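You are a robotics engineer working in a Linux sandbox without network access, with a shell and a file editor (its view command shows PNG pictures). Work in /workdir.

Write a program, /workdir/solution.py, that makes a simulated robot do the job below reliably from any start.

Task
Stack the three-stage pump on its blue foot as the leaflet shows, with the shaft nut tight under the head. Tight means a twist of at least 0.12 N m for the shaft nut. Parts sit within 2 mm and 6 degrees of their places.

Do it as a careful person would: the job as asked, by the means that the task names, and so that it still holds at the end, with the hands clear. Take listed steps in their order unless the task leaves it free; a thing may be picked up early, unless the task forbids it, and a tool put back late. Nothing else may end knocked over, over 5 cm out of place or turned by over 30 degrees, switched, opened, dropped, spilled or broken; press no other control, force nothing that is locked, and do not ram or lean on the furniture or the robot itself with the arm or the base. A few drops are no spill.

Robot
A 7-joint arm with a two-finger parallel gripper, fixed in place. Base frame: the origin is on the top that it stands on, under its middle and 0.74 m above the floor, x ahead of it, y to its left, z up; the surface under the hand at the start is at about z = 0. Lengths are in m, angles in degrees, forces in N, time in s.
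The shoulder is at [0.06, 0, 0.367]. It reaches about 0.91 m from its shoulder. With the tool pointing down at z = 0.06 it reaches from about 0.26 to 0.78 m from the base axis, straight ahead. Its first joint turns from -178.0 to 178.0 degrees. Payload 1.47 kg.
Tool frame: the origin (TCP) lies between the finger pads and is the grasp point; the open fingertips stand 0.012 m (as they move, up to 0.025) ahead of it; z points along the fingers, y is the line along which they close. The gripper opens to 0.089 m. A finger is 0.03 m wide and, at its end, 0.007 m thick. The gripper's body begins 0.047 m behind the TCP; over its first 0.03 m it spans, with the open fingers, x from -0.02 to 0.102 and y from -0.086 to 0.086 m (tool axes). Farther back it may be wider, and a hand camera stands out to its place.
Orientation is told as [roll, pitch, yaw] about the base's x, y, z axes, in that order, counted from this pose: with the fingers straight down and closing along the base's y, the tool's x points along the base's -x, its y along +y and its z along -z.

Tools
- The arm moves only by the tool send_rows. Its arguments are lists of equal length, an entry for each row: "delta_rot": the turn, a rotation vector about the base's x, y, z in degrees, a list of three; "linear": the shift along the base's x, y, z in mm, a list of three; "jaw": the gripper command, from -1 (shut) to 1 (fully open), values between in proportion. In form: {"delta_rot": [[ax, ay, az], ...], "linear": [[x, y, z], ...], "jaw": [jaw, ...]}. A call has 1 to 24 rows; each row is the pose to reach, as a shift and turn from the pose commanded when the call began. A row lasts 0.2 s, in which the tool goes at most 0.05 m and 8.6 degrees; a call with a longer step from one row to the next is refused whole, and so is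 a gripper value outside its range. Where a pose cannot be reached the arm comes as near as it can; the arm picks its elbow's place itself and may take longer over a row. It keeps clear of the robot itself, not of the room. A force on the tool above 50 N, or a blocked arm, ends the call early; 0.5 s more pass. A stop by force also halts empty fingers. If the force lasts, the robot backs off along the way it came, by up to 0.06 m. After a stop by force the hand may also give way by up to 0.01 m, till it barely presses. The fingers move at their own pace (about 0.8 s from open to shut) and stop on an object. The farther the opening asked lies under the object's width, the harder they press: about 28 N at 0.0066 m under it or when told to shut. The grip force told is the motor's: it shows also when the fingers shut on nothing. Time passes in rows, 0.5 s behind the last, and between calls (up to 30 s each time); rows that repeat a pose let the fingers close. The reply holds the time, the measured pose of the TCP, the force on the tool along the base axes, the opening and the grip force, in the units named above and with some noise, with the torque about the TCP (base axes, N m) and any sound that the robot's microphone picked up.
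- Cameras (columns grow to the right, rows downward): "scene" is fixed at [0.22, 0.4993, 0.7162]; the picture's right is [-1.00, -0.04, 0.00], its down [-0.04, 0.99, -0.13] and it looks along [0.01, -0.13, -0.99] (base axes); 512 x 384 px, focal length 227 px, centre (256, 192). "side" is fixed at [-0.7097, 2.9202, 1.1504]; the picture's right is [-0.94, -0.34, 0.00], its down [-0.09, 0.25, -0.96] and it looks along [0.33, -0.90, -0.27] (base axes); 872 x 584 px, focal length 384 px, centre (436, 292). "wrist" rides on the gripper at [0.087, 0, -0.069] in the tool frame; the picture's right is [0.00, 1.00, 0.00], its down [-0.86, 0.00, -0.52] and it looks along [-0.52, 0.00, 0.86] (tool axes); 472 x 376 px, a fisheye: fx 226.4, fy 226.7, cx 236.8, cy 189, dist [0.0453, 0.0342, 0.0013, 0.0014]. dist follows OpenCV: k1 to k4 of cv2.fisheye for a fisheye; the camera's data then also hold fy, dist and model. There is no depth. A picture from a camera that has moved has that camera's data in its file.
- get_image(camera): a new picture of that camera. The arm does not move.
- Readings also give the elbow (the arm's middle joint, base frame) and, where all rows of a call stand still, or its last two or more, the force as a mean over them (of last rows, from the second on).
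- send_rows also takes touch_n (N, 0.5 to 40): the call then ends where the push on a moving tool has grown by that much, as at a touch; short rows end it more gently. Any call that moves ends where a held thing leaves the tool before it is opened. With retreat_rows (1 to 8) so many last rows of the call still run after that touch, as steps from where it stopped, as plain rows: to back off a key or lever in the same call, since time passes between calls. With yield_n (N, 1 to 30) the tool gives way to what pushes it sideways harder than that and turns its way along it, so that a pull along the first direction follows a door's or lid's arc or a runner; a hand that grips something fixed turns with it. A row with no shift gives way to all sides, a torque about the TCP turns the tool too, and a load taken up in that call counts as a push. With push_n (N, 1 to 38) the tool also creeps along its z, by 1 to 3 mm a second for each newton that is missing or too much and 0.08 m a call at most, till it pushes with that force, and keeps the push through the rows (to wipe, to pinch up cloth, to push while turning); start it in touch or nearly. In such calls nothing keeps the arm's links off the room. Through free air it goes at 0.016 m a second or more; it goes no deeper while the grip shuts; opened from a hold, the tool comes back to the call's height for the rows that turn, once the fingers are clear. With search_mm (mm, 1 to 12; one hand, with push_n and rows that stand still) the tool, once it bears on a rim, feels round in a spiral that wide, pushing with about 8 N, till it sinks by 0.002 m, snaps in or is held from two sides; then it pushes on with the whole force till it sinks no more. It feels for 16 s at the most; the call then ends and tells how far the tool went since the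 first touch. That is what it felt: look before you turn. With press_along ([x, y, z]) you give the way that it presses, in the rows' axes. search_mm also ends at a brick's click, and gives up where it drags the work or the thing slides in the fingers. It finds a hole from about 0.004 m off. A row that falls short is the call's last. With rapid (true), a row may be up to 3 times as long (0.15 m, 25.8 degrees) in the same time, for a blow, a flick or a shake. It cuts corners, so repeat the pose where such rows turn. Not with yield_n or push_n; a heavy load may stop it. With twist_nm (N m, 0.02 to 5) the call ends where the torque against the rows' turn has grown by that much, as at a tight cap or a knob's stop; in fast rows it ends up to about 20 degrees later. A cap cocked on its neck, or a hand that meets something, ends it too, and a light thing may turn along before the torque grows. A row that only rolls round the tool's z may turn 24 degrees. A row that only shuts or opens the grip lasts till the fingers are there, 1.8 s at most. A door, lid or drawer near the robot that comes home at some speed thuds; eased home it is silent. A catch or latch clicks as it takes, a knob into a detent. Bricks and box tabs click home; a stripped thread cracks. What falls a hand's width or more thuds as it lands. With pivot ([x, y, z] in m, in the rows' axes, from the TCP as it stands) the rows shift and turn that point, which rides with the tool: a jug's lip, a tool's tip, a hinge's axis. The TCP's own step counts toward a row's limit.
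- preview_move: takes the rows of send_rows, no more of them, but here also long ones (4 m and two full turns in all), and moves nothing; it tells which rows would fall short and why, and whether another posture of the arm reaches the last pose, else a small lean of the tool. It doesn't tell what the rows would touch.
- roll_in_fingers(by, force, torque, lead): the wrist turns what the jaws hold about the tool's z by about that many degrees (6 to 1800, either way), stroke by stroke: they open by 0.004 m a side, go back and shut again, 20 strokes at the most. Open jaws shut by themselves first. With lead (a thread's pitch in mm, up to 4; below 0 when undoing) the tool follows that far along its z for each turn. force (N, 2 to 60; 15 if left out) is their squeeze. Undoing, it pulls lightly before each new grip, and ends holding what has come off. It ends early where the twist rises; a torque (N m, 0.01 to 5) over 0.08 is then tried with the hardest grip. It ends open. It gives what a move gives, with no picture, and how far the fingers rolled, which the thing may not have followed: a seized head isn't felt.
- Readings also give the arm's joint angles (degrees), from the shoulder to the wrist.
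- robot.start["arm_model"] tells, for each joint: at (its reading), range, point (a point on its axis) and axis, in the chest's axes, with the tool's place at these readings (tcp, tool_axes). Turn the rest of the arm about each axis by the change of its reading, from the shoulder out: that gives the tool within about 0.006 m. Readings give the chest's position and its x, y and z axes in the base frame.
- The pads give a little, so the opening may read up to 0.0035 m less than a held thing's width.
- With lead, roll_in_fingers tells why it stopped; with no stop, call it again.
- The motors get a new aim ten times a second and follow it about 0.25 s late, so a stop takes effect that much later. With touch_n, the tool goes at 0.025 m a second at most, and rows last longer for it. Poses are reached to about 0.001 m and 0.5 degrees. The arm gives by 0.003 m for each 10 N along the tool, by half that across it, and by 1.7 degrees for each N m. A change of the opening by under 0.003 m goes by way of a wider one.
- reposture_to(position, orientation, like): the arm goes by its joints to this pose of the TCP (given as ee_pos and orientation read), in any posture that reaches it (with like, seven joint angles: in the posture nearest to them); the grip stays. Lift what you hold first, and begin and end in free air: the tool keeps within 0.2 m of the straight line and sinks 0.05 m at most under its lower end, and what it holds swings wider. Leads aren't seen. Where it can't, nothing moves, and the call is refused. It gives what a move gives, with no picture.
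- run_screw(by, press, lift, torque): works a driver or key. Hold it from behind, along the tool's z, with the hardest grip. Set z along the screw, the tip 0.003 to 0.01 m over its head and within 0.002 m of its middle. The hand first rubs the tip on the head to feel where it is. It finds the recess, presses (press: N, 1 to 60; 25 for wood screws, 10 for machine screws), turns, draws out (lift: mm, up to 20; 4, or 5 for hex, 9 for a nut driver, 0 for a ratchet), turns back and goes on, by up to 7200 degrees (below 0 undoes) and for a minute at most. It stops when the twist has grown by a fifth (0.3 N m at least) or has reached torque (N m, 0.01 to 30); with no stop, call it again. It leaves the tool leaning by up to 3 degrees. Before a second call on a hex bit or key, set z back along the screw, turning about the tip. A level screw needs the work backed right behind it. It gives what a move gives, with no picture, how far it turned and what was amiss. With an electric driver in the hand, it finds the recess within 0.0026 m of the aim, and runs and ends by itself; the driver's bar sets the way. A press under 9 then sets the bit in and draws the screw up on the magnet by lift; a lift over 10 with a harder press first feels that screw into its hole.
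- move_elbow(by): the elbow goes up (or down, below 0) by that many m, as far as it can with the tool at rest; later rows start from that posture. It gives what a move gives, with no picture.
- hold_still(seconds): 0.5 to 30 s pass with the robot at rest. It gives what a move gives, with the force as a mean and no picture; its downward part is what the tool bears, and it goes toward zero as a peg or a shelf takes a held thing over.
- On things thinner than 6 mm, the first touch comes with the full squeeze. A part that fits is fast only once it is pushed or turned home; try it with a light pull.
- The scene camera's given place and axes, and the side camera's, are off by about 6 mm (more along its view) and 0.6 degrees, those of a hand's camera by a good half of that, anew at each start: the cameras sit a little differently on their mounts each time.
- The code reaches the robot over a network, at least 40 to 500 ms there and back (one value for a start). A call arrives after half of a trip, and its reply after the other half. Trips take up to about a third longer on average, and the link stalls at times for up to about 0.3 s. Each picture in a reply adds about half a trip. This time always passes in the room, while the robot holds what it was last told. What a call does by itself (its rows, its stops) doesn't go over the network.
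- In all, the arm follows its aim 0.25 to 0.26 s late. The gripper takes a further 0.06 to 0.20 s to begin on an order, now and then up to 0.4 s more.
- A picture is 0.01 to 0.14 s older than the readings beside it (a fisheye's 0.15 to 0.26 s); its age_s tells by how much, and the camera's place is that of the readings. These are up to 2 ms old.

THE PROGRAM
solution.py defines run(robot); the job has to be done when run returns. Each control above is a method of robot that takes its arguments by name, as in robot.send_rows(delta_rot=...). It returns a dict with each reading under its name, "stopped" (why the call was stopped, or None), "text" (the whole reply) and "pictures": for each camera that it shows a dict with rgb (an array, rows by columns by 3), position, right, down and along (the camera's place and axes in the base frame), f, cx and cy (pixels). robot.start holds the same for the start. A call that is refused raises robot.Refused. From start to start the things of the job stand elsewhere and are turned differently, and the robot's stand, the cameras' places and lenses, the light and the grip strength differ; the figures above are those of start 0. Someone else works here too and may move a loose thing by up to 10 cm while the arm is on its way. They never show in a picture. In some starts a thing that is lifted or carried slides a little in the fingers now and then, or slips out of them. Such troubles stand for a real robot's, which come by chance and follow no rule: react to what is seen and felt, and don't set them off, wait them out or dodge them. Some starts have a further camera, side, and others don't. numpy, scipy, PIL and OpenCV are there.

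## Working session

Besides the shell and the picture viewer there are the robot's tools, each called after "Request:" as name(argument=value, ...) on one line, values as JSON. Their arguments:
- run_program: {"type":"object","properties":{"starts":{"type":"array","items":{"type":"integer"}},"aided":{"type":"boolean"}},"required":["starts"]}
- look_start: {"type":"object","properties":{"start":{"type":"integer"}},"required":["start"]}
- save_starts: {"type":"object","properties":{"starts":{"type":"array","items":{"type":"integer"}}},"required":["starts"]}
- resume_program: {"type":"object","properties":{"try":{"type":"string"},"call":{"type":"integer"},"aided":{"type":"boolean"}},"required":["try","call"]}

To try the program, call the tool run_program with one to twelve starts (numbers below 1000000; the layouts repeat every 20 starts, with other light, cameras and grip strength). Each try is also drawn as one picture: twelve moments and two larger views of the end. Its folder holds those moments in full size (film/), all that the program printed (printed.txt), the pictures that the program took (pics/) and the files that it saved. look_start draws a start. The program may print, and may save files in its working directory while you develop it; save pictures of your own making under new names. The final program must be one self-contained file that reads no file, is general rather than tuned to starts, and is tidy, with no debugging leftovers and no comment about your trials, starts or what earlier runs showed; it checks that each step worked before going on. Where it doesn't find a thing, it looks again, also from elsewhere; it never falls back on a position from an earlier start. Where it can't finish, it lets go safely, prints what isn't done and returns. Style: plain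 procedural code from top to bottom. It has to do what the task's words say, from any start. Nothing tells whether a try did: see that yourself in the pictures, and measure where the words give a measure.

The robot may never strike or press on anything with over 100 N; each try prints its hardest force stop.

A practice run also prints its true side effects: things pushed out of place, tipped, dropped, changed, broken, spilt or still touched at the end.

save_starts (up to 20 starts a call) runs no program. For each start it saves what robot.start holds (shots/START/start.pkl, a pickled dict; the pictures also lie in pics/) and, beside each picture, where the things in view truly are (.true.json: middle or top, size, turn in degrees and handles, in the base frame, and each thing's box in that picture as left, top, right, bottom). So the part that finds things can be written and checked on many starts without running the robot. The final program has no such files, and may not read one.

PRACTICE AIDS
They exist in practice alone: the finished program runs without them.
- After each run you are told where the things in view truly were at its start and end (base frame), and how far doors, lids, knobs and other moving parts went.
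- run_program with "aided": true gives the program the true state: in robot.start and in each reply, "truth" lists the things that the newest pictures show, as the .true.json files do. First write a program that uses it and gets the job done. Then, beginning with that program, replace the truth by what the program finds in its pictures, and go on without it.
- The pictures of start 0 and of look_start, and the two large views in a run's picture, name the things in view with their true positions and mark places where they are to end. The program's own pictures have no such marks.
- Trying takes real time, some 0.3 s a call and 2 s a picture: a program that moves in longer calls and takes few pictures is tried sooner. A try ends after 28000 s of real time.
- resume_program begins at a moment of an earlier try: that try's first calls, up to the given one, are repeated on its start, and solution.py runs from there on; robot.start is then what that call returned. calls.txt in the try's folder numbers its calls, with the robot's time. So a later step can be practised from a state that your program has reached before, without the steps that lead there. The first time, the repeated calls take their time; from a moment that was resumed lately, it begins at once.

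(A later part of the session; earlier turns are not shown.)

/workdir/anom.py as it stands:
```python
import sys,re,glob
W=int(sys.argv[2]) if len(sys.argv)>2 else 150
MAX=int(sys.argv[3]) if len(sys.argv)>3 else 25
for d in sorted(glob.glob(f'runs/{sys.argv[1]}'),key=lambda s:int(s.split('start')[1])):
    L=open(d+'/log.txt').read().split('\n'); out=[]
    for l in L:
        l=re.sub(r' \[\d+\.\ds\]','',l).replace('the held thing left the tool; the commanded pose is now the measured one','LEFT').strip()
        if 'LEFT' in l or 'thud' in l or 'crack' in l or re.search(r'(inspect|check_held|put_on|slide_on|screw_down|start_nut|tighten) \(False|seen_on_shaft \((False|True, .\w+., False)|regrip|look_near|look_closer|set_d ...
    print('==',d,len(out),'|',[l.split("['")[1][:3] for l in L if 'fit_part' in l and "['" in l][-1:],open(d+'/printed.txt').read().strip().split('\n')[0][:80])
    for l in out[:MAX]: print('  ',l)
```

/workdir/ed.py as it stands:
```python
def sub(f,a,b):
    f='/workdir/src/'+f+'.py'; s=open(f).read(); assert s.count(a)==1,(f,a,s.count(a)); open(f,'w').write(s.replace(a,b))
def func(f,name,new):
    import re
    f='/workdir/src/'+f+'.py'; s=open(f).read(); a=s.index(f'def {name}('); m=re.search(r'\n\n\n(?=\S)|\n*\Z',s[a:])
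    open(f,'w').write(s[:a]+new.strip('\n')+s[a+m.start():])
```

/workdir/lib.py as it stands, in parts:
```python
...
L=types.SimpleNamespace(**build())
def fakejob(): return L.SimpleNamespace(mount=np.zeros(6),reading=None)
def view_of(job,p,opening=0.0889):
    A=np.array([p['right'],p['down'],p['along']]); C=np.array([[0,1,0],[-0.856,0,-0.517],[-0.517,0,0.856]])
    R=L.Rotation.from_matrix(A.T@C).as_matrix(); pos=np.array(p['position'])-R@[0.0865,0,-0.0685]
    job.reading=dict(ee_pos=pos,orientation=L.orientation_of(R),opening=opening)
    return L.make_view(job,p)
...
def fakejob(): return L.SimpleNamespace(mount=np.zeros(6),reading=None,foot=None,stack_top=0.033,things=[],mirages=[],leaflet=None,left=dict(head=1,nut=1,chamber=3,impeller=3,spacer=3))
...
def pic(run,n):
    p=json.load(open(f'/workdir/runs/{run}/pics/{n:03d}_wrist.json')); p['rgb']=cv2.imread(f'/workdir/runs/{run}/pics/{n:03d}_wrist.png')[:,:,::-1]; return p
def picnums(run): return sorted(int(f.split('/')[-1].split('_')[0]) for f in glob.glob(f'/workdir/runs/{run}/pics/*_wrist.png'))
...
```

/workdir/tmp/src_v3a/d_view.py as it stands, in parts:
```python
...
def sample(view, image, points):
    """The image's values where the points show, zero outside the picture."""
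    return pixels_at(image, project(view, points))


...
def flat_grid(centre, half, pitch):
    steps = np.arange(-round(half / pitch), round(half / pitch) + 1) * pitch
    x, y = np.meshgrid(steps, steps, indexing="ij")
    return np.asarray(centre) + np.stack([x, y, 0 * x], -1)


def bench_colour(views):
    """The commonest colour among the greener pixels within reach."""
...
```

Request:
run_program(starts=[600,601,602,603,604,606,609,612,614,617,618,619], aided=true)

```text
start 600: the program ran to its end; ended at 944 s after 473 calls; force stops 0; side effects: none; picture: runs/058_start600/film.png
truly, at the start (base frame, m): shaft spacer middle [0.441, 0.343, 0.008], turned -147.0 degrees; stage chamber middle [0.149, 0.392, 0.019], turned -137.0 degrees; stage impeller middle [0.484, 0.272, 0.008], turned 98.0 degrees; shaft spacer middle [0.348, 0.634, 0.008], turned 90.0 degrees; stage chamber middle [0.475, 0.578, 0.019], turned 128.0 degrees; stage impeller middle [0.278, -0.054, 0.008], turned -73.0 degrees; shaft spacer middle [0.404, 0.4, 0.008], turned 31.0 degrees; stage chamber middle [0.31, 0.408, 0.019], turned -153.0 degrees; stage impeller middle [0.457, 0.152, 0.008], turned -159.0 degrees; pump head middle [0.192, 0.127, 0.019], turned 67.0 degrees; shaft nut middle [0.362, -0.077, 0.008], turned -78.0 degrees; leaflet middle [0.648, 0.286, 0.133], turned -92.0 degrees
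truly, at the end (base frame, m): stage chamber middle [0.33, 0.265, 0.079], turned 160.0 degrees; stage impeller middle [0.33, 0.265, 0.047], turned 147.0 degrees; stage chamber middle [0.33, 0.265, 0.111], turned 89.0 degrees; stage impeller middle [0.33, 0.265, 0.111], turned -33.0 degrees; stage chamber middle [0.33, 0.265, 0.047], turned 163.0 degrees; pump head middle [0.33, 0.265, 0.143], turned 31.0 degrees; shaft nut middle [0.33, 0.265, 0.126], turned -82.0 degrees; leaflet middle [0.648, 0.286, 0.133], turned -92.0 degrees
calls 473 previews 51

start 601: the program ran to its end; ended at 830 s after 490 calls; force stops 0; side effects: none; picture: runs/058_start601/film.png
truly, at the start (base frame, m): shaft spacer middle [0.311, -0.272, 0.008], turned -7.0 degrees; stage chamber middle [0.16, -0.548, 0.019], turned 90.0 degrees; stage impeller middle [0.381, -0.375, 0.008], turned 83.0 degrees; shaft spacer middle [0.301, -0.468, 0.008], turned -143.0 degrees; stage chamber middle [0.2, -0.759, 0.019], turned -98.0 degrees; stage impeller middle [0.156, -0.437, 0.008], turned -73.0 degrees; shaft spacer middle [0.362, -0.215, 0.008], turned 111.0 degrees; stage chamber middle [0.339, -0.626, 0.019], turned 106.0 degrees; stage impeller middle [0.331, 0.092, 0.008], turned -92.0 degrees; pump head middle [0.219, 0.03, 0.019], turned 82.0 degrees; shaft nut middle [0.358, -0.502, 0.008], turned -133.0 degrees; leaflet middle [-0.045, -0.458, 0.133], turned 93.0 degrees
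truly, at the end (base frame, m): stage chamber middle [0.27, -0.365, 0.047], turned 109.0 degrees; stage impeller middle [0.27, -0.365, 0.079], turned 85.0 degrees; stage chamber middle [0.27, -0.365, 0.111], turned -78.0 degrees; stage chamber middle [0.271, -0.365, 0.079], turned 110.0 degrees; stage impeller middle [0.27, -0.365, 0.111], turned 147.0 degrees; pump head middle [0.27, -0.365, 0.143], turned -93.0 degrees; shaft nut middle [0.27, -0.365, 0.126], turned 176.0 degrees; leaflet middle [-0.045, -0.458, 0.133], turned 93.0 degrees
calls 490 previews 53

start 602: the program ran to its end; ended at 884 s after 544 calls; force stops 0; side effects: none; picture: runs/058_start602/film.png
truly, at the start (base frame, m): shaft spacer middle [0.466, 0.015, 0.008], turned 20.0 degrees; stage chamber middle [0.49, 0.115, 0.019], turned -42.0 degrees; stage impeller middle [0.42, -0.275, 0.008], turned -76.0 degrees; shaft spacer middle [0.419, 0.048, 0.008], turned 122.0 degrees; stage chamber middle [0.417, 0.238, 0.019], turned 31.0 degrees; stage impeller middle [0.65, 0.009, 0.008], turned 1.0 degrees; shaft spacer middle [0.609, 0.091, 0.008], turned 30.0 degrees; stage chamber middle [0.284, -0.115, 0.019], turned 161.0 degrees; stage impeller middle [0.715, -0.102, 0.008], turned -149.0 degrees; pump head middle [0.6, -0.427, 0.019], turned 94.0 degrees; shaft nut middle [0.546, -0.261, 0.008], turned -98.0 degrees
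truly, at the end (base frame, m): stage chamber middle [0.541, -0.074, 0.047], turned -65.0 degrees; stage chamber middle [0.541, -0.075, 0.079], turned -7.0 degrees; stage impeller middle [0.541, -0.074, 0.111], turned 74.0 degrees; stage chamber middle [0.541, -0.074, 0.111], turned 158.0 degrees; pump head middle [0.541, -0.075, 0.143], turned 123.0 degrees; shaft nut middle [0.541, -0.074, 0.126], turned -134.0 degrees; leaflet middle [0.728, 0.177, 0.133], turned -47.0 degrees
calls 544 previews 65

start 603: the program ran to its end; ended at 906 s after 473 calls; force stops 0; side effects: none; picture: runs/058_start603/film.png
truly, at the start (base frame, m): shaft spacer middle [0.591, 0.16, 0.008], turned -77.0 degrees; stage chamber middle [0.275, 0.346, 0.019], turned -54.0 degrees; stage impeller middle [0.487, 0.141, 0.008], turned -153.0 degrees; shaft spacer middle [0.274, 0.498, 0.008], turned -169.0 degrees; stage chamber middle [0.079, 0.307, 0.019], turned 125.0 degrees; stage impeller middle [0.449, 0.46, 0.008], turned 82.0 degrees; shaft spacer middle [0.727, 0.257, 0.008], turned 118.0 degrees; stage chamber middle [0.306, 0.108, 0.019], turned 109.0 degrees; stage impeller middle [0.65, 0.289, 0.008], turned -90.0 degrees; pump head middle [0.748, 0.436, 0.019], turned 118.0 degrees; shaft nut middle [0.613, 0.216, 0.008], turned 147.0 degrees
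truly, at the end (base frame, m): stage chamber middle [0.435, 0.33, 0.047], turned -73.0 degrees; stage chamber middle [0.435, 0.33, 0.079], turned 35.0 degrees; stage chamber middle [0.436, 0.33, 0.111], turned 69.0 degrees; stage impeller middle [0.435, 0.33, 0.111], turned -61.0 degrees; pump head middle [0.436, 0.33, 0.143], turned 126.0 degrees; shaft nut middle [0.435, 0.33, 0.126], turned 159.0 degrees; leaflet middle [0.498, 0.633, 0.133], turned -2.0 degrees
calls 473 previews 61

start 604: the program ran to its end; ended at 907 s after 500 calls; force stops 0; side effects: none; picture: runs/058_start604/film.png
truly, at the start (base frame, m): shaft spacer middle [0.64, 0.41, 0.008], turned -16.0 degrees; stage chamber middle [0.278, 0.351, 0.019], turned 156.0 degrees; stage impeller middle [0.616, 0.157, 0.008], turned -106.0 degrees; shaft spacer middle [0.179, 0.339, 0.008], turned -120.0 degrees; stage chamber middle [0.065, 0.414, 0.019], turned -17.0 degrees; stage impeller middle [0.547, 0.309, 0.008], turned -85.0 degrees; shaft spacer middle [0.595, 0.432, 0.008], turned -179.0 degrees; stage chamber middle [0.379, 0.114, 0.019], turned 50.0 degrees; stage impeller middle [0.667, 0.273, 0.008], turned -110.0 degrees; pump head middle [0.774, 0.441, 0.019], turned -86.0 degrees; shaft nut middle [0.477, 0.204, 0.008], turned 169.0 degrees
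truly, at the end (base frame, m): stage chamber middle [0.435, 0.33, 0.047], turned 136.0 degrees; stage chamber middle [0.435, 0.329, 0.111], turned -65.0 degrees; stage impeller middle [0.435, 0.33, 0.111], turned -122.0 degrees; stage chamber middle [0.435, 0.329, 0.079], turned 102.0 degrees; pump head middle [0.435, 0.33, 0.143], turned -78.0 degrees; shaft nut middle [0.435, 0.33, 0.126], turned 158.0 degrees; leaflet middle [0.487, 0.595, 0.133], turned 3.0 degrees
calls 500 previews 51

start 606: the program ran to its end; ended at 102 s after 82 calls; force stops 0; side effects: none; picture: runs/058_start606/film.png
truly, at the start (base frame, m): shaft spacer middle [0.447, 0.138, 0.008], turned 164.0 degrees; stage chamber middle [0.53, 0.085, 0.019], turned 141.0 degrees; stage impeller middle [0.48, -0.347, 0.008], turned -49.0 degrees; shaft spacer middle [0.418, 0.063, 0.008], turned -89.0 degrees; stage chamber middle [0.269, 0.126, 0.019], turned 120.0 degrees; stage impeller middle [0.755, -0.158, 0.008], turned 83.0 degrees; shaft spacer middle [0.653, -0.108, 0.008], turned 176.0 degrees; stage chamber middle [0.383, -0.224, 0.019], turned 108.0 degrees; stage impeller middle [0.579, -0.181, 0.008], turned -27.0 degrees; pump head middle [0.629, -0.299, 0.019], turned 145.0 degrees; shaft nut middle [0.322, 0.01, 0.008], turned 121.0 degrees
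truly, at the end (base frame, m): shaft spacer middle [0.447, 0.138, 0.008], turned 164.0 degrees; stage chamber middle [0.53, 0.085, 0.019], turned 141.0 degrees; stage impeller middle [0.48, -0.347, 0.008], turned -49.0 degrees; shaft spacer middle [0.418, 0.063, 0.008], turned -89.0 degrees; stage chamber middle [0.269, 0.126, 0.019], turned 120.0 degrees; stage impeller middle [0.755, -0.158, 0.008], turned 83.0 degrees; shaft spacer middle [0.653, -0.108, 0.008], turned 176.0 degrees; stage chamber middle [0.383, -0.224, 0.019], turned 108.0 degrees; stage impeller middle [0.579, -0.181, 0.008], turned -27.0 degrees; pump head middle [0.629, -0.299, 0.019], turned 145.0 degrees; shaft nut middle [0.322, 0.01, 0.008], turned 121.0 degrees
Stopped: the blue foot was not found. Not put on: spacer, chamber, impeller, spacer, chamber, impeller, spacer, chamber, impeller, nut, head.
calls 82 previews 0

start 609: the program ran to its end; ended at 826 s after 485 calls; force stops 0; side effects: none; picture: runs/058_start609/film.png
truly, at the start (base frame, m): shaft spacer middle [0.549, 0.264, 0.008], turned -108.0 degrees; stage chamber middle [0.301, 0.407, 0.019], turned 6.0 degrees; stage impeller middle [0.446, 0.16, 0.008], turned -33.0 degrees; shaft spacer middle [0.556, 0.363, 0.008], turned 119.0 degrees; stage chamber middle [0.142, 0.381, 0.019], turned 97.0 degrees; stage impeller middle [0.648, 0.506, 0.008], turned -132.0 degrees; shaft spacer middle [0.325, 0.196, 0.008], turned -65.0 degrees; stage chamber middle [0.195, 0.26, 0.019], turned 0.0 degrees; stage impeller middle [0.754, 0.401, 0.008], turned 98.0 degrees; pump head middle [0.67, 0.269, 0.019], turned 52.0 degrees; shaft nut middle [0.379, 0.43, 0.008], turned -106.0 degrees
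truly, at the end (base frame, m): stage chamber middle [0.435, 0.33, 0.047], turned -14.0 degrees; stage chamber middle [0.435, 0.33, 0.079], turned 62.0 degrees; stage chamber middle [0.435, 0.33, 0.111], turned 38.0 degrees; stage impeller middle [0.435, 0.33, 0.111], turned 119.0 degrees; pump head middle [0.436, 0.329, 0.143], turned 70.0 degrees; shaft nut middle [0.435, 0.33, 0.126], turned -151.0 degrees; leaflet middle [0.341, 0.628, 0.133], turned 5.0 degrees
calls 485 previews 57

start 612: the program ran to its end; ended at 850 s after 510 calls; force stops 0; side effects: none; picture: runs/058_start612/film.png
truly, at the start (base frame, m): shaft spacer middle [0.357, 0.112, 0.008], turned 92.0 degrees; stage chamber middle [0.242, 0.455, 0.019], turned -179.0 degrees; stage impeller middle [0.501, 0.47, 0.008], turned -92.0 degrees; shaft spacer middle [0.37, 0.206, 0.008], turned 31.0 degrees; stage chamber middle [0.104, 0.437, 0.019], turned 147.0 degrees; stage impeller middle [0.759, 0.391, 0.008], turned 95.0 degrees; shaft spacer middle [0.204, 0.164, 0.008], turned 114.0 degrees; stage chamber middle [0.108, 0.251, 0.019], turned 27.0 degrees; stage impeller middle [0.626, 0.347, 0.008], turned 133.0 degrees; pump head middle [0.785, 0.24, 0.019], turned -137.0 degrees; shaft nut middle [0.249, 0.369, 0.008], turned -79.0 degrees; leaflet middle [0.41, 0.641, 0.133], turned -2.0 degrees
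truly, at the end (base frame, m): stage chamber middle [0.385, 0.33, 0.047], turned 158.0 degrees; stage chamber middle [0.386, 0.33, 0.079], turned 109.0 degrees; stage impeller middle [0.385, 0.33, 0.111], turned 120.0 degrees; stage chamber middle [0.386, 0.33, 0.111], turned 56.0 degrees; pump head middle [0.386, 0.33, 0.143], turned -110.0 degrees; shaft nut middle [0.385, 0.33, 0.126], turned -138.0 degrees; leaflet middle [0.41, 0.641, 0.133], turned -2.0 degrees
calls 510 previews 54

start 614: the program ran to its end; ended at 848 s after 499 calls; force stops 0; side effects: none; picture: runs/058_start614/film.png
truly, at the start (base frame, m): shaft spacer middle [0.193, -0.192, 0.008], turned -83.0 degrees; stage chamber middle [0.465, 0.018, 0.019], turned 75.0 degrees; stage impeller middle [0.606, -0.083, 0.008], turned -114.0 degrees; shaft spacer middle [0.347, -0.101, 0.008], turned 129.0 degrees; stage chamber middle [0.193, 0.103, 0.019], turned 162.0 degrees; stage impeller middle [0.765, -0.362, 0.008], turned -45.0 degrees; shaft spacer middle [0.306, -0.225, 0.008], turned -133.0 degrees; stage chamber middle [0.242, -0.046, 0.019], turned -15.0 degrees; stage impeller middle [0.747, -0.189, 0.008], turned 106.0 degrees; pump head middle [0.652, -0.435, 0.019], turned -13.0 degrees; shaft nut middle [0.553, -0.393, 0.008], turned 22.0 degrees
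truly, at the end (base frame, m): stage chamber middle [0.471, -0.145, 0.047], turned 55.0 degrees; stage chamber middle [0.471, -0.145, 0.111], turned 15.0 degrees; stage impeller middle [0.47, -0.145, 0.111], turned -48.0 degrees; stage chamber middle [0.471, -0.145, 0.079], turned -111.0 degrees; pump head middle [0.471, -0.145, 0.143], turned 5.0 degrees; shaft nut middle [0.47, -0.145, 0.126], turned 35.0 degrees; leaflet middle [0.651, 0.107, 0.133], turned -46.0 degrees
calls 499 previews 58

start 617: the program ran to its end; ended at 987 s after 537 calls; force stops 0; side effects: none; picture: runs/058_start617/film.png
truly, at the start (base frame, m): shaft spacer middle [0.303, -0.127, 0.008], turned -134.0 degrees; stage chamber middle [0.361, 0.113, 0.019], turned 14.0 degrees; stage impeller middle [0.597, -0.034, 0.008], turned 177.0 degrees; shaft spacer middle [0.37, -0.194, 0.008], turned 85.0 degrees; stage chamber middle [0.239, 0.322, 0.019], turned 114.0 degrees; stage impeller middle [0.225, -0.188, 0.008], turned -93.0 degrees; shaft spacer middle [0.267, 0.012, 0.008], turned -111.0 degrees; stage chamber middle [0.225, 0.167, 0.019], turned -45.0 degrees; stage impeller middle [0.707, -0.105, 0.008], turned 67.0 degrees; pump head middle [0.749, -0.265, 0.019], turned -52.0 degrees; shaft nut middle [0.531, -0.085, 0.008], turned -93.0 degrees; leaflet middle [0.682, 0.16, 0.133], turned -44.0 degrees
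truly, at the end (base frame, m): stage chamber middle [0.435, -0.039, 0.047], turned -28.0 degrees; stage chamber middle [0.435, -0.039, 0.079], turned 63.0 degrees; stage impeller middle [0.435, -0.039, 0.111], turned -47.0 degrees; stage chamber middle [0.435, -0.038, 0.111], turned -143.0 degrees; pump head middle [0.436, -0.038, 0.143], turned 6.0 degrees; shaft nut middle [0.435, -0.039, 0.126], turned -70.0 degrees
calls 537 previews 57

start 618: the program ran to its end; ended at 1006 s after 566 calls; force stops 0; side effects: none; picture: runs/058_start618/film.png
truly, at the start (base frame, m): shaft spacer middle [0.14, 0.226, 0.008], turned -153.0 degrees; stage chamber middle [0.268, 0.41, 0.019], turned 69.0 degrees; stage impeller middle [0.454, 0.37, 0.008], turned 109.0 degrees; shaft spacer middle [0.386, 0.098, 0.008], turned -70.0 degrees; stage chamber middle [0.074, 0.416, 0.019], turned 2.0 degrees; stage impeller middle [0.597, 0.357, 0.008], turned -33.0 degrees; shaft spacer middle [0.709, 0.381, 0.008], turned 71.0 degrees; stage chamber middle [-0.088, 0.367, 0.019], turned 135.0 degrees; stage impeller middle [0.556, 0.068, 0.008], turned -146.0 degrees; pump head middle [0.686, 0.111, 0.019], turned 116.0 degrees; shaft nut middle [0.491, 0.196, 0.008], turned 127.0 degrees; leaflet middle [0.342, 0.589, 0.133], turned 2.0 degrees
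truly, at the end (base frame, m): stage chamber middle [0.335, 0.28, 0.047], turned 35.0 degrees; stage chamber middle [0.335, 0.28, 0.079], turned -56.0 degrees; stage chamber middle [0.336, 0.28, 0.111], turned 84.0 degrees; stage impeller middle [0.335, 0.28, 0.111], turned -62.0 degrees; pump head middle [0.336, 0.28, 0.143], turned 120.0 degrees; shaft nut middle [0.335, 0.28, 0.126], turned 100.0 degrees; leaflet middle [0.342, 0.589, 0.133], turned 2.0 degrees
calls 566 previews 70

start 619: the program ran to its end; ended at 960 s after 558 calls; force stops 0; side effects: none; picture: runs/058_start619/film.png
truly, at the start (base frame, m): shaft spacer middle [0.555, -0.166, 0.008], turned -138.0 degrees; stage chamber middle [0.392, -0.126, 0.019], turned 157.0 degrees; stage impeller middle [0.399, -0.48, 0.008], turned 1.0 degrees; shaft spacer middle [0.26, -0.226, 0.008], turned -155.0 degrees; stage chamber middle [0.402, 0.023, 0.019], turned 65.0 degrees; stage impeller middle [0.299, -0.698, 0.008], turned -94.0 degrees; shaft spacer middle [0.366, -0.574, 0.008], turned -45.0 degrees; stage chamber middle [0.193, -0.103, 0.019], turned -69.0 degrees; stage impeller middle [0.146, -0.412, 0.008], turned -117.0 degrees; pump head middle [0.176, -0.579, 0.019], turned -161.0 degrees; shaft nut middle [0.48, -0.38, 0.008], turned 71.0 degrees; leaflet middle [0.641, -0.417, 0.133], turned -89.0 degrees
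truly, at the end (base frame, m): stage chamber middle [0.33, -0.335, 0.047], turned 98.0 degrees; stage chamber middle [0.33, -0.336, 0.079], turned -18.0 degrees; stage impeller middle [0.33, -0.335, 0.111], turned -95.0 degrees; stage chamber middle [0.33, -0.335, 0.111], turned -169.0 degrees; pump head middle [0.33, -0.335, 0.143], turned -131.0 degrees; shaft nut middle [0.33, -0.335, 0.126], turned 6.0 degrees
calls 558 previews 59
```

```bash
cd /workdir; python3 anom.py '058_start*' 170 14
```

```text
== runs/058_start600 1 | ['hea'] calls 473 previews 51
   #442 t889 inspect (False, 'head', [0.04], None, [194.2, 122.4, 0.0], None, 'TRUE [228.0, 63.0, 19.0] yaw 65.0 tilt 0')
== runs/058_start601 1 | ['hea'] calls 490 previews 53
   #294 t438 inspect (False, 'chamber', [0.18], None, [174.4, -776.8, 0.0], None, 'TRUE [200.0, -759.0, 19.0] yaw -98.0 tilt 0')
== runs/058_start602 13 | ['hea'] calls 544 previews 65
   #125 t179 inspect (False, 'impeller', [0.12], None, [648.5, 10.7, 0.0], None, 'TRUE [652.0, -21.0, 8.0] yaw 1.0 tilt 0')
   #270 row 11: LEFT [] [543.6, -54.7, 178.7] [-0.1, -1.7, 0.2] 0.0002
   #270 t402 put_on (False, [0.087])
   #276 t409 seen_on_shaft (False, 'spacer', False, [0.03, 0.0], [0.0, 0.0, 40.0], 0, [])
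   #280 t412 look_near [('spa', 0.577, 0.01, 0.9), ([0.577, 0.01, 0.008], 0)]
   #282 LOWELBOW send_rows [0.2783, 0.1975, 0.4117] [-127.6, -78.9, 101.9, 73.4, 39.8, 99.5, 114.4]
   #290 LOWELBOW send_rows [0.3182, 0.1406, 0.4262] [-145.8, -70.3, 144.2, 71.6, 11.3, 78.6, 137.7]
   #291 LOWELBOW send_rows [0.3191, 0.1373, 0.425] [-145.9, -70.3, 144.1, 71.7, 11.3, 78.5, 137.6]
   #292 LOWELBOW send_rows [0.3182, 0.1375, 0.4228] [-145.5, -70.5, 144.0, 71.7, 11.2, 78.6, 138.1]
   #293 LOWELBOW send_rows [0.3182, 0.1375, 0.4228] [-145.5, -70.5, 143.9, 71.6, 11.3, 78.6, 138.0]
   #345 row 4: LEFT [] [375.1, -127.8, 100.0] [0.8, 0.3, 0.0] 0.0001
   #345 t501 put_on (False, [0.092])
   #355 t512 look_near [('cha', 0.32, -0.139, 1.0), ([0.541, -0.074, 0.047], 0), ([0.541, -0.074, 0.079], 0), ([0.321, -0.137, 0.019], 0)]
== runs/058_start603 0 | ['hea'] calls 473 previews 61
== runs/058_start604 0 | ['hea'] calls 500 previews 51
== runs/058_start606 1 | [] Stopped: the blue foot was not found. Not put on: spacer, chamber, impeller, spa
   #82 t102 back_off (False, [])
== runs/058_start609 0 | ['hea'] calls 485 previews 57
== runs/058_start612 0 | ['hea'] calls 510 previews 54
== runs/058_start614 1 | ['hea'] calls 499 previews 58
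   #247 t365 inspect (False, 'impeller', [0.08], None, [746.1, -187.5, 0.0], None, 'TRUE [741.0, -242.0, 8.0] yaw 113.0 tilt 0')
== runs/058_start617 5 | ['hea'] calls 537 previews 57
   #154 LOWELBOW send_rows [0.0369, -0.2957, 0.3961] [75.8, -87.0, -73.2, 146.5, 104.7, -81.1, -175.4]
   #155 LOWELBOW move_elbow [0.0361, -0.2965, 0.3976] [75.8, -87.0, -73.1, 146.6, 104.7, -81.2, -175.3]
   #371 row 1: LEFT [] [292.3, -283.2, 135.8] [0.1, 0.1, -0.1] 0.0
   #371 t591 put_on (False, [0.103])
   #382 t606 look_near [('imp', 0.258, -0.226, 1.0), ([0.435, -0.039, 0.047], 0), ([0.258, -0.227, 0.008], 0), ([0.435, -0.039, 0.079], 0)]
== runs/058_start618 4 | ['hea'] calls 566 previews 70
   #286 t460 set_down (True, [])
   #308 LOWELBOW send_rows [0.238, 0.2297, 0.4282] [46.1, 69.9, 37.4, 76.7, 152.8, -59.4, -125.3]
   #309 LOWELBOW send_rows [0.238, 0.2297, 0.4282] [46.1, 69.9, 37.4, 76.7, 152.8, -59.4, -125.3]
   #310 t502 set_down (True, [])
== runs/058_start619 0 | ['hea'] calls 558 previews 59
```

```bash
cd /workdir; cat lib.py; ls runs/058_start606/pics | grep wrist.png | tr '\n' ' '; python3 - <<'E'
import cv2,numpy as np,glob
fs=sorted(glob.glob('runs/058_start606/pics/*_wrist.png'))
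ims=[cv2.imread(f) for f in fs[:9]]
cv2.imwrite('tmp/m.png',np.vstack([np.hstack(ims[i:i+3]) for i in (0,3,6)]))
E
```

```text
import glob,pickle,numpy as np
G={}
def build(upto='z'):
    src=''.join(open(f).read() for f in sorted(glob.glob('/workdir/src/*.py')) if f.split('/')[-1][0]<=upto)
    exec(compile(src,'all','exec'),G); return G
import types
L=types.SimpleNamespace(**build())
def fakejob(): return L.SimpleNamespace(mount=np.zeros(6),reading=None)
def view_of(job,p,opening=0.0889):
    A=np.array([p['right'],p['down'],p['along']]); C=np.array([[0,1,0],[-0.856,0,-0.517],[-0.517,0,0.856]])
    R=L.Rotation.from_matrix(A.T@C).as_matrix(); pos=np.array(p['position'])-R@[0.0865,0,-0.0685]
    job.reading=dict(ee_pos=pos,orientation=L.orientation_of(R),opening=opening)
    return L.make_view(job,p)
NAME={'shaft spacer':'spacer','stage chamber':'chamber','stage impeller':'impeller','pump head':'head','shaft nut':'nut'}
def fakejob(): return L.SimpleNamespace(mount=np.zeros(6),reading=None,foot=None,stack_top=0.033,things=[],mirages=[],leaflet=None,left=dict(head=1,nut=1,chamber=3,impeller=3,spacer=3))
import json,cv2
def pic(run,n):
    p=json.load(open(f'/workdir/runs/{run}/pics/{n:03d}_wrist.json')); p['rgb']=cv2.imread(f'/workdir/runs/{run}/pics/{n:03d}_wrist.png')[:,:,::-1]; return p
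def picnums(run): return sorted(int(f.split('/')[-1].split('_')[0]) for f in glob.glob(f'/workdir/runs/{run}/pics/*_wrist.png'))
def near(run,call):
    # picture index for the last get_image at or before this call
    k=sum(1 for l in open(f'runs/{run}/calls.txt') if 'get_image' in l and int(l.split()[0])<=call)
    return picnums(run)[k]
000_wrist.png 005_wrist.png 009_wrist.png 012_wrist.png 016_wrist.png 019_wrist.png 023_wrist.png 027_wrist.png 031_wrist.png 035_wrist.png 040_wrist.png 044_wrist.png 047_wrist.png 051_wrist.png 054_wrist.png 058_wrist.png 061_wrist.png 065_wrist.png 069_wrist.png 072_wrist.png 076_wrist.png 079_wrist.png 083_wrist.png 086_wrist.png 090_wrist.png 093_wrist.png 097_wrist.png 
```

View /workdir/tmp/m.png

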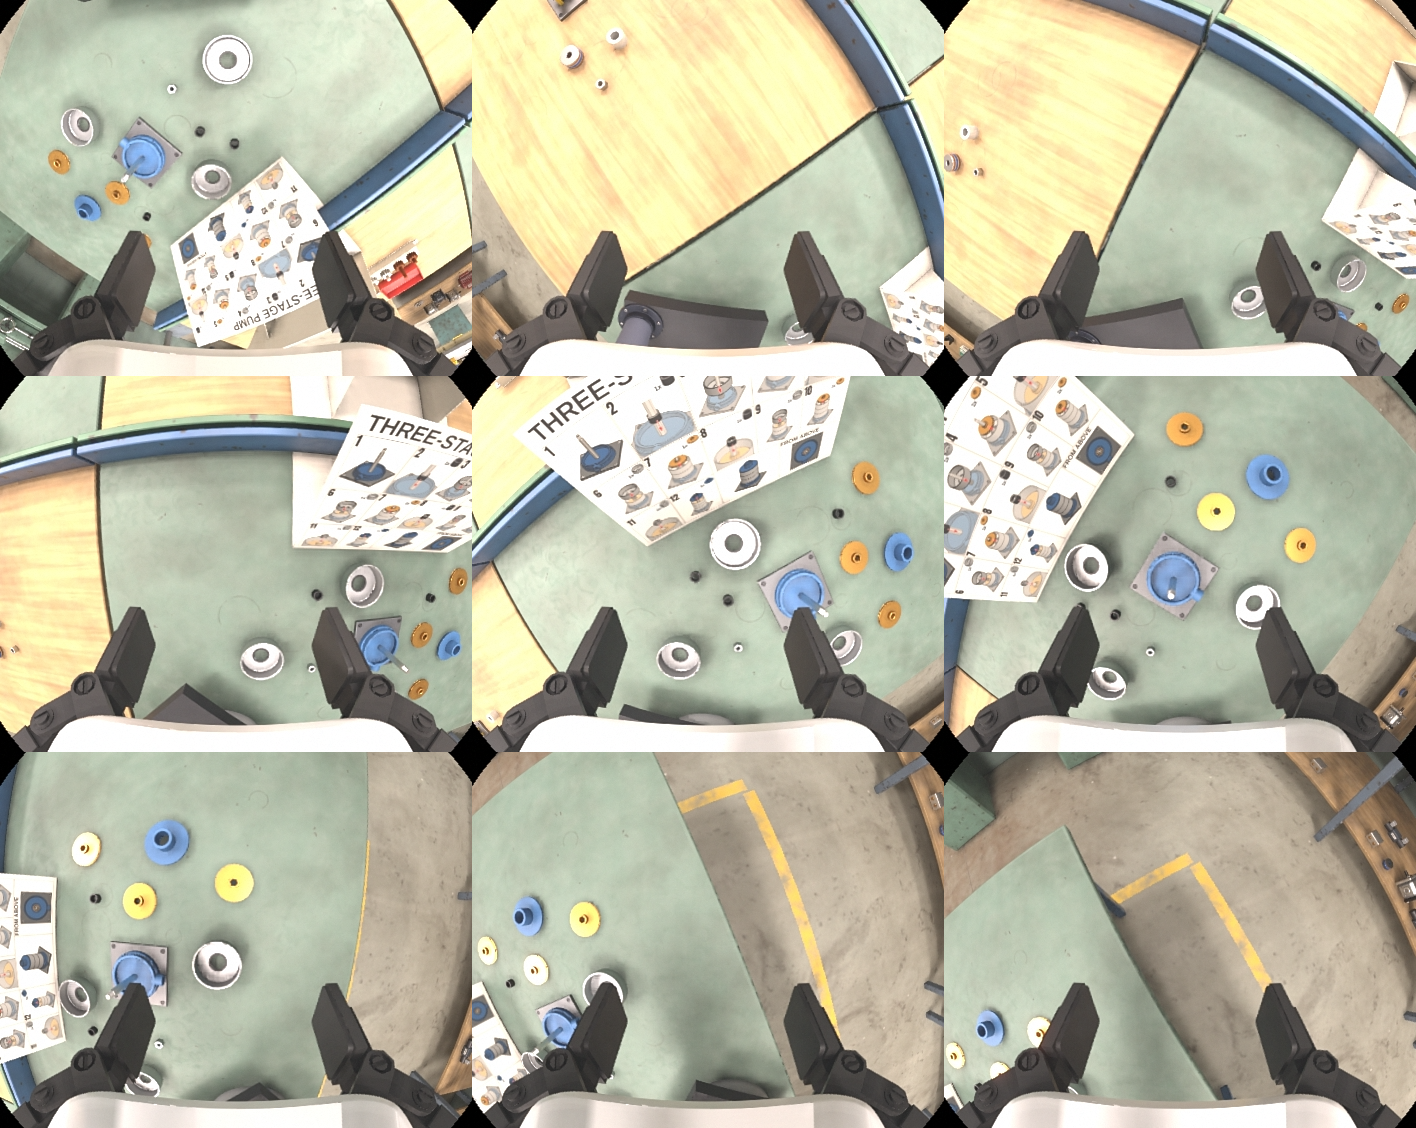

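```bash
cd /workdir && cat > t_bench.py <<'E'
from lib import *
import sys,os
def stats(run,n=8):
    j=fakejob(); vs=[view_of(j,pic(run,k)) for k in picnums(run)[1:n]]
    grid=L.flat_grid(L.SHOULDER,0.8,0.01)
    seen=np.vstack([L.sample(v,v.colour,grid)[L.sample(v,v.free,grid)>0.99] for v in vs])
    near=grid[(np.linalg.norm(grid-[0.45,0,0],axis=-1)<0.2)][None]
    mid=np.vstack([L.sample(v,v.colour,near)[L.sample(v,v.free,near)>0.99] for v in vs])
    return vs,L.bench_colour(vs),np.median(mid,0),seen
if __name__=='__main__':
    for d in sorted(glob.glob('runs/058_*'))+sorted(glob.glob('runs/054_*'))+sorted(glob.glob('runs/045_*')):
        run=d[5:]
        if len(picnums(run))<8: continue
        vs,b,m,seen=stats(run); print(run,np.round(b,3),np.round(m,3),'share',round((np.linalg.norm(seen[:,:2]-m[:2],axis=1)<0.05).mean(),2))
E
python3 t_bench.py
```

```text
058_start600 [0.097 0.098 4.843] [0.098 0.101 4.786] share 0.45
058_start601 [0.116 0.078 4.754] [0.119 0.075 4.733] share 0.39
058_start602 [0.089 0.072 4.861] [0.078 0.072 4.803] share 0.42
058_start603 [0.108 0.058 4.97 ] [0.106 0.059 4.962] share 0.42
058_start604 [0.127 0.083 4.774] [0.125 0.083 4.715] share 0.4
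058_start606 [0.134 0.16  5.536] [0.076 0.027 5.239] share 0.42
058_start609 [0.097 0.053 4.605] [0.096 0.054 4.583] share 0.4
058_start612 [0.097 0.063 4.771] [0.097 0.063 4.745] share 0.42
058_start614 [ 0.077 -0.013  4.733] [ 0.063 -0.01   4.69 ] share 0.39
058_start617 [0.118 0.056 4.787] [0.113 0.057 4.747] share 0.44
058_start618 [0.103 0.136 4.65 ] [0.104 0.135 4.635] share 0.42
058_start619 [0.12  0.078 4.482] [0.114 0.08  4.551] share 0.37
054_start540 [0.093 0.033 4.895] [0.092 0.037 4.851] share 0.45
054_start541 [0.098 0.082 4.822] [0.101 0.079 4.825] share 0.4
054_start542 [0.122 0.082 4.692] [0.112 0.082 4.638] share 0.41
054_start544 [0.094 0.039 4.841] [0.091 0.039 4.84 ] share 0.4
054_start547 [0.12  0.027 4.965] [0.122 0.024 4.928] share 0.34
054_start550 [0.084 0.009 4.819] [0.082 0.009 4.786] share 0.46
054_start551 [0.113 0.046 4.654] [0.103 0.046 4.603] share 0.45
054_start554 [0.103 0.052 4.481] [0.085 0.057 4.476] share 0.39
054_start557 [0.122 0.064 4.575] [0.117 0.066 4.535] share 0.43
054_start559 [0.107 0.056 4.728] [0.101 0.058 4.779] share 0.37
045_start502 [0.119 0.068 4.685] [0.108 0.068 4.622] share 0.42
045_start503 [0.106 0.023 4.657] [0.105 0.024 4.643] share 0.42
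045_start505 [0.116 0.085 4.758] [0.114 0.085 4.747] share 0.42
045_start507 [0.091 0.079 4.66 ] [0.094 0.076 4.615] share 0.34
045_start508 [0.126 0.033 4.66 ] [0.126 0.034 4.614] share 0.42
045_start509 [0.09  0.078 4.749] [0.088 0.078 4.743] share 0.4
045_start510 [0.111 0.062 4.879] [0.109 0.061 4.878] share 0.46
045_start511 [0.078 0.062 4.899] [0.069 0.062 4.85 ] share 0.44
045_start512 [0.096 0.064 4.817] [0.095 0.065 4.798] share 0.42
045_start513 [0.127 0.074 4.759] [0.125 0.074 4.745] share 0.42
045_start515 [0.113 0.028 4.625] [0.112 0.029 4.621] share 0.41
045_start516 [0.108 0.051 4.836] [0.028 0.092 4.806] share 0.31
```

```bash
cd /workdir && PYTHONPATH=/workdir python3 - <<'E'
from ed import *
func('d_view','bench_colour','''
def bench_colour(views):
    """The commonest colour among the greener pixels within reach that are not washed out."""
    grid = flat_grid(SHOULDER, 0.8, 0.01)
    seen = np.vstack([sample(v, v.colour, grid)[sample(v, v.free * (v.lens["rgb"].max(-1) < 245), grid) > 0.99]
                      for v in views])
    colour = np.median(seen[seen[:, 0] > np.percentile(seen[:, 0], 75)], 0)
    for _ in range(4):
        colour = np.median(seen[np.linalg.norm(seen[:, :2] - colour[:2], axis=1) < 0.05], 0)
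    return colour
''')
E
python3 - <<'E'
import sys; sys.path.insert(0,'/workdir')
from t_bench import *
out=[]
for d in sorted(glob.glob('runs/0[1-5]*')):
    run=d[5:]
    if len(picnums(run))<8 or 'RESUME' in (open(d+'/log.txt').read()[:20] if os.path.exists(d+'/log.txt') else ''): continue
    try: vs,b,m,seen=stats(run)
    except Exception as e: print(run,e); continue
    out.append((b[2],run,np.round(b,3),np.round(m,3)))
    if np.linalg.norm(b[:2]-m[:2])>0.025: print('DIFF',out[-1])
out.sort(key=lambda e:e[0]); print(len(out))
for o in out[:4]+out[-5:]: print(o[1:])
E
ls shots | wc -l
```

```text
DIFF (np.float32(4.7676926), '022_start216', array([0.1  , 0.073, 4.768], dtype=float32), array([0.021, 0.116, 4.754], dtype=float32))
DIFF (np.float32(4.7762194), '033_start416', array([0.093, 0.091, 4.776], dtype=float32), array([0.013, 0.12 , 4.771], dtype=float32))
DIFF (np.float32(4.8357544), '045_start516', array([0.108, 0.051, 4.836], dtype=float32), array([0.028, 0.092, 4.806], dtype=float32))
DIFF (np.float32(4.7699933), '046_start536', array([0.091, 0.077, 4.77 ], dtype=float32), array([0.011, 0.119, 4.752], dtype=float32))
124
('040_start460', array([0.133, 0.037, 4.369], dtype=float32), array([0.134, 0.04 , 4.317], dtype=float32))
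('054_start554', array([0.103, 0.052, 4.481], dtype=float32), array([0.085, 0.057, 4.476], dtype=float32))
('058_start619', array([0.12 , 0.078, 4.482], dtype=float32), array([0.114, 0.08 , 4.551], dtype=float32))
('036_start425', array([0.093, 0.053, 4.522], dtype=float32), array([0.091, 0.053, 4.513], dtype=float32))
('033_start417', array([0.08 , 0.094, 4.921], dtype=float32), array([0.075, 0.095, 4.893], dtype=float32))
('021_start15', array([0.1  , 0.063, 4.935], dtype=float32), array([0.099, 0.064, 4.916], dtype=float32))
('054_start547', array([0.12 , 0.027, 4.965], dtype=float32), array([0.122, 0.024, 4.928], dtype=float32))
('058_start603', array([0.108, 0.058, 4.97 ], dtype=float32), array([0.106, 0.059, 4.962], dtype=float32))
('058_start606', array([0.085, 0.026, 5.292], dtype=float32), array([0.076, 0.027, 5.239], dtype=float32))
36
```

Request:
save_starts(starts=[700,701,702,703,704,705,706,707,708,709,710,711,712,713,714,715,716,717,718,719])

```text
shots/700: start.pkl, pics/000_scene.true.json, pics/000_wrist.true.json, pics/000_side.true.json
shots/701: start.pkl, pics/000_scene.true.json, pics/000_wrist.true.json, pics/000_side.true.json
shots/702: start.pkl, pics/000_scene.true.json, pics/000_wrist.true.json, pics/000_side.true.json
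shots/703: start.pkl, pics/000_scene.true.json, pics/000_wrist.true.json, pics/000_side.true.json
shots/704: start.pkl, pics/000_scene.true.json, pics/000_wrist.true.json, pics/000_side.true.json
shots/705: start.pkl, pics/000_scene.true.json, pics/000_wrist.true.json, pics/000_side.true.json
shots/706: start.pkl, pics/000_scene.true.json, pics/000_wrist.true.json, pics/000_side.true.json
shots/707: start.pkl, pics/000_scene.true.json, pics/000_wrist.true.json, pics/000_side.true.json
shots/708: start.pkl, pics/000_scene.true.json, pics/000_wrist.true.json, pics/000_side.true.json
shots/709: start.pkl, pics/000_scene.true.json, pics/000_wrist.true.json, pics/000_side.true.json
shots/710: start.pkl, pics/000_scene.true.json, pics/000_wrist.true.json, pics/000_side.true.json
shots/711: start.pkl, pics/000_scene.true.json, pics/000_wrist.true.json, pics/000_side.true.json
shots/712: start.pkl, pics/000_scene.true.json, pics/000_wrist.true.json, pics/000_side.true.json
shots/713: start.pkl, pics/000_scene.true.json, pics/000_wrist.true.json, pics/000_side.true.json
shots/714: start.pkl, pics/000_scene.true.json, pics/000_wrist.true.json, pics/000_side.true.json
shots/715: start.pkl, pics/000_scene.true.json, pics/000_wrist.true.json, pics/000_side.true.json
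shots/716: start.pkl, pics/000_scene.true.json, pics/000_wrist.true.json, pics/000_side.true.json
shots/717: start.pkl, pics/000_scene.true.json, pics/000_wrist.true.json, pics/000_side.true.json
shots/718: start.pkl, pics/000_scene.true.json, pics/000_wrist.true.json, pics/000_side.true.json
shots/719: start.pkl, pics/000_scene.true.json, pics/000_wrist.true.json, pics/000_side.true.json
```

```bash
cd /workdir && cat > t_light.py <<'E'
import glob,cv2,numpy as np,sys
rows={}
for f in glob.glob('shots/*/pics/000_wrist.png')+glob.glob('runs/*/pics/000_wrist.png'):
    if 'runs' in f:
        try:
            if 'RESUME' in open(f.split('/pics')[0]+'/log.txt').read()[:20]: continue
        except Exception: pass
    s=int(f.split('/')[1].split('start')[-1]); im=cv2.imread(f)[:,:,::-1].astype(np.float32)
    l=np.log(im+4); g=l[...,1]-(l[...,0]+l[...,2])/2; w=(l[...,0]-l[...,2])/2
    m=(g>0.05)&(abs(w-0.06)<0.1)&(im.max(-1)<250)&(im[...,1]>50)
    if m.sum()<3000: continue
    hp=im[...,1]-cv2.GaussianBlur(im[...,1],(0,0),1.5); mm=cv2.erode(m.astype(np.uint8),np.ones((7,7)))>0
    gr=np.hypot(cv2.Sobel(l[...,1],-1,1,0),cv2.Sobel(l[...,1],-1,0,1))
    rows[s]=(np.median(l[...,1][m]),np.median(g[m]),np.median(w[m]),np.median(abs(hp[mm])) if mm.sum()>200 else np.nan,np.percentile(gr[230:330,60:410],99))
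S=np.array(list(rows)); A=np.array(list(rows.values())); print(len(S))
for i,n in enumerate(['light','green','warm','grain','sharp']):
    o=np.argsort(A[:,i]); o=o[~np.isnan(A[o,i])]
    print(n,'median %.3f'%np.nanmedian(A[:,i]),'low',[(int(S[k]),round(float(A[k,i]),3)) for k in o[:5]],'high',[(int(S[k]),round(float(A[k,i]),3)) for k in o[-5:]])
E
python3 t_light.py
```

```text
139
light median 4.745 low [(460, 4.443), (425, 4.454), (557, 4.477), (554, 4.511), (715, 4.533)] high [(540, 4.949), (547, 4.963), (417, 5.011), (19, 5.011), (606, 5.361)]
green median 0.103 low [(614, 0.076), (511, 0.078), (417, 0.079), (19, 0.079), (526, 0.081)] high [(461, 0.126), (508, 0.127), (428, 0.127), (1, 0.127), (14, 0.13)]
warm median 0.060 low [(614, -0.014), (406, -0.004), (401, 0.005), (550, 0.009), (311, 0.018)] high [(444, 0.106), (204, 0.107), (409, 0.116), (710, 0.119), (618, 0.134)]
grain median 0.587 low [(416, 0.526), (422, 0.53), (408, 0.535), (5, 0.535), (203, 0.537)] high [(417, 0.679), (418, 0.693), (523, 0.693), (603, 0.732), (606, 1.006)]
sharp median 3.591 low [(441, 2.363), (415, 2.462), (604, 2.52), (701, 2.541), (7, 2.601)] high [(219, 4.859), (544, 4.933), (603, 4.968), (216, 4.972), (706, 5.185)]
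```

Request:
save_starts(starts=[720,721,722,723,724,725,726,727,728,729,730,731,732,733,734,735,736,737,738,739])

```text
shots/720: start.pkl, pics/000_scene.true.json, pics/000_wrist.true.json, pics/000_side.true.json
shots/721: start.pkl, pics/000_scene.true.json, pics/000_wrist.true.json, pics/000_side.true.json
shots/722: start.pkl, pics/000_scene.true.json, pics/000_wrist.true.json, pics/000_side.true.json
shots/723: start.pkl, pics/000_scene.true.json, pics/000_wrist.true.json, pics/000_side.true.json
shots/724: start.pkl, pics/000_scene.true.json, pics/000_wrist.true.json, pics/000_side.true.json
shots/725: start.pkl, pics/000_scene.true.json, pics/000_wrist.true.json, pics/000_side.true.json
shots/726: start.pkl, pics/000_scene.true.json, pics/000_wrist.true.json, pics/000_side.true.json
shots/727: start.pkl, pics/000_scene.true.json, pics/000_wrist.true.json, pics/000_side.true.json
shots/728: start.pkl, pics/000_scene.true.json, pics/000_wrist.true.json, pics/000_side.true.json
shots/729: start.pkl, pics/000_scene.true.json, pics/000_wrist.true.json, pics/000_side.true.json
shots/730: start.pkl, pics/000_scene.true.json, pics/000_wrist.true.json, pics/000_side.true.json
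shots/731: start.pkl, pics/000_scene.true.json, pics/000_wrist.true.json, pics/000_side.true.json
shots/732: start.pkl, pics/000_scene.true.json, pics/000_wrist.true.json, pics/000_side.true.json
shots/733: start.pkl, pics/000_scene.true.json, pics/000_wrist.true.json, pics/000_side.true.json
shots/734: start.pkl, pics/000_scene.true.json, pics/000_wrist.true.json, pics/000_side.true.json
shots/735: start.pkl, pics/000_scene.true.json, pics/000_wrist.true.json, pics/000_side.true.json
shots/736: start.pkl, pics/000_scene.true.json, pics/000_wrist.true.json, pics/000_side.true.json
shots/737: start.pkl, pics/000_scene.true.json, pics/000_wrist.true.json, pics/000_side.true.json
shots/738: start.pkl, pics/000_scene.true.json, pics/000_wrist.true.json, pics/000_side.true.json
shots/739: start.pkl, pics/000_scene.true.json, pics/000_wrist.true.json, pics/000_side.true.json
```

Request:
save_starts(starts=[740,741,742,743,744,745,746,747,748,749,750,751,752,753,754,755,756,757,758,759])

```text
shots/740: start.pkl, pics/000_scene.true.json, pics/000_wrist.true.json, pics/000_side.true.json
shots/741: start.pkl, pics/000_scene.true.json, pics/000_wrist.true.json, pics/000_side.true.json
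shots/742: start.pkl, pics/000_scene.true.json, pics/000_wrist.true.json, pics/000_side.true.json
shots/743: start.pkl, pics/000_scene.true.json, pics/000_wrist.true.json, pics/000_side.true.json
shots/744: start.pkl, pics/000_scene.true.json, pics/000_wrist.true.json, pics/000_side.true.json
shots/745: start.pkl, pics/000_scene.true.json, pics/000_wrist.true.json, pics/000_side.true.json
shots/746: start.pkl, pics/000_scene.true.json, pics/000_wrist.true.json, pics/000_side.true.json
shots/747: start.pkl, pics/000_scene.true.json, pics/000_wrist.true.json, pics/000_side.true.json
shots/748: start.pkl, pics/000_scene.true.json, pics/000_wrist.true.json, pics/000_side.true.json
shots/749: start.pkl, pics/000_scene.true.json, pics/000_wrist.true.json, pics/000_side.true.json
shots/750: start.pkl, pics/000_scene.true.json, pics/000_wrist.true.json, pics/000_side.true.json
shots/751: start.pkl, pics/000_scene.true.json, pics/000_wrist.true.json, pics/000_side.true.json
shots/752: start.pkl, pics/000_scene.true.json, pics/000_wrist.true.json, pics/000_side.true.json
shots/753: start.pkl, pics/000_scene.true.json, pics/000_wrist.true.json, pics/000_side.true.json
shots/754: start.pkl, pics/000_scene.true.json, pics/000_wrist.true.json, pics/000_side.true.json
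shots/755: start.pkl, pics/000_scene.true.json, pics/000_wrist.true.json, pics/000_side.true.json
shots/756: start.pkl, pics/000_scene.true.json, pics/000_wrist.true.json, pics/000_side.true.json
shots/757: start.pkl, pics/000_scene.true.json, pics/000_wrist.true.json, pics/000_side.true.json
shots/758: start.pkl, pics/000_scene.true.json, pics/000_wrist.true.json, pics/000_side.true.json
shots/759: start.pkl, pics/000_scene.true.json, pics/000_wrist.true.json, pics/000_side.true.json
```

Request:
save_starts(starts=[760,761,762,763,764,765,766,767,768,769,770,771,772,773,774,775,776,777,778,779])

```text
shots/760: start.pkl, pics/000_scene.true.json, pics/000_wrist.true.json, pics/000_side.true.json
shots/761: start.pkl, pics/000_scene.true.json, pics/000_wrist.true.json, pics/000_side.true.json
shots/762: start.pkl, pics/000_scene.true.json, pics/000_wrist.true.json, pics/000_side.true.json
shots/763: start.pkl, pics/000_scene.true.json, pics/000_wrist.true.json, pics/000_side.true.json
shots/764: start.pkl, pics/000_scene.true.json, pics/000_wrist.true.json, pics/000_side.true.json
shots/765: start.pkl, pics/000_scene.true.json, pics/000_wrist.true.json, pics/000_side.true.json
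shots/766: start.pkl, pics/000_scene.true.json, pics/000_wrist.true.json
shots/767: start.pkl, pics/000_scene.true.json, pics/000_wrist.true.json, pics/000_side.true.json
shots/768: start.pkl, pics/000_scene.true.json, pics/000_wrist.true.json, pics/000_side.true.json
shots/769: start.pkl, pics/000_scene.true.json, pics/000_wrist.true.json, pics/000_side.true.json
shots/770: start.pkl, pics/000_scene.true.json, pics/000_wrist.true.json, pics/000_side.true.json
shots/771: start.pkl, pics/000_scene.true.json, pics/000_wrist.true.json, pics/000_side.true.json
shots/772: start.pkl, pics/000_scene.true.json, pics/000_wrist.true.json, pics/000_side.true.json
shots/773: start.pkl, pics/000_scene.true.json, pics/000_wrist.true.json, pics/000_side.true.json
shots/774: start.pkl, pics/000_scene.true.json, pics/000_wrist.true.json, pics/000_side.true.json
shots/775: start.pkl, pics/000_scene.true.json, pics/000_wrist.true.json, pics/000_side.true.json
shots/776: start.pkl, pics/000_scene.true.json, pics/000_wrist.true.json, pics/000_side.true.json
shots/777: start.pkl, pics/000_scene.true.json, pics/000_wrist.true.json, pics/000_side.true.json
shots/778: start.pkl, pics/000_scene.true.json, pics/000_wrist.true.json, pics/000_side.true.json
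shots/779: start.pkl, pics/000_scene.true.json, pics/000_wrist.true.json, pics/000_side.true.json
```

Request:
save_starts(starts=[780,781,782,783,784,785,786,787,788,789,790,791,792,793,794,795,796,797,798,799])

```text
shots/780: start.pkl, pics/000_scene.true.json, pics/000_wrist.true.json, pics/000_side.true.json
shots/781: start.pkl, pics/000_scene.true.json, pics/000_wrist.true.json, pics/000_side.true.json
shots/782: start.pkl, pics/000_scene.true.json, pics/000_wrist.true.json
shots/783: start.pkl, pics/000_scene.true.json, pics/000_wrist.true.json, pics/000_side.true.json
shots/784: start.pkl, pics/000_scene.true.json, pics/000_wrist.true.json, pics/000_side.true.json
shots/785: start.pkl, pics/000_scene.true.json, pics/000_wrist.true.json, pics/000_side.true.json
shots/786: start.pkl, pics/000_scene.true.json, pics/000_wrist.true.json, pics/000_side.true.json
shots/787: start.pkl, pics/000_scene.true.json, pics/000_wrist.true.json, pics/000_side.true.json
shots/788: start.pkl, pics/000_scene.true.json, pics/000_wrist.true.json, pics/000_side.true.json
shots/789: start.pkl, pics/000_scene.true.json, pics/000_wrist.true.json, pics/000_side.true.json
shots/790: start.pkl, pics/000_scene.true.json, pics/000_wrist.true.json, pics/000_side.true.json
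shots/791: start.pkl, pics/000_scene.true.json, pics/000_wrist.true.json, pics/000_side.true.json
shots/792: start.pkl, pics/000_scene.true.json, pics/000_wrist.true.json, pics/000_side.true.json
shots/793: start.pkl, pics/000_scene.true.json, pics/000_wrist.true.json, pics/000_side.true.json
shots/794: start.pkl, pics/000_scene.true.json, pics/000_wrist.true.json, pics/000_side.true.json
shots/795: start.pkl, pics/000_scene.true.json, pics/000_wrist.true.json
shots/796: start.pkl, pics/000_scene.true.json, pics/000_wrist.true.json, pics/000_side.true.json
shots/797: start.pkl, pics/000_scene.true.json, pics/000_wrist.true.json, pics/000_side.true.json
shots/798: start.pkl, pics/000_scene.true.json, pics/000_wrist.true.json, pics/000_side.true.json
shots/799: start.pkl, pics/000_scene.true.json, pics/000_wrist.true.json, pics/000_side.true.json
```

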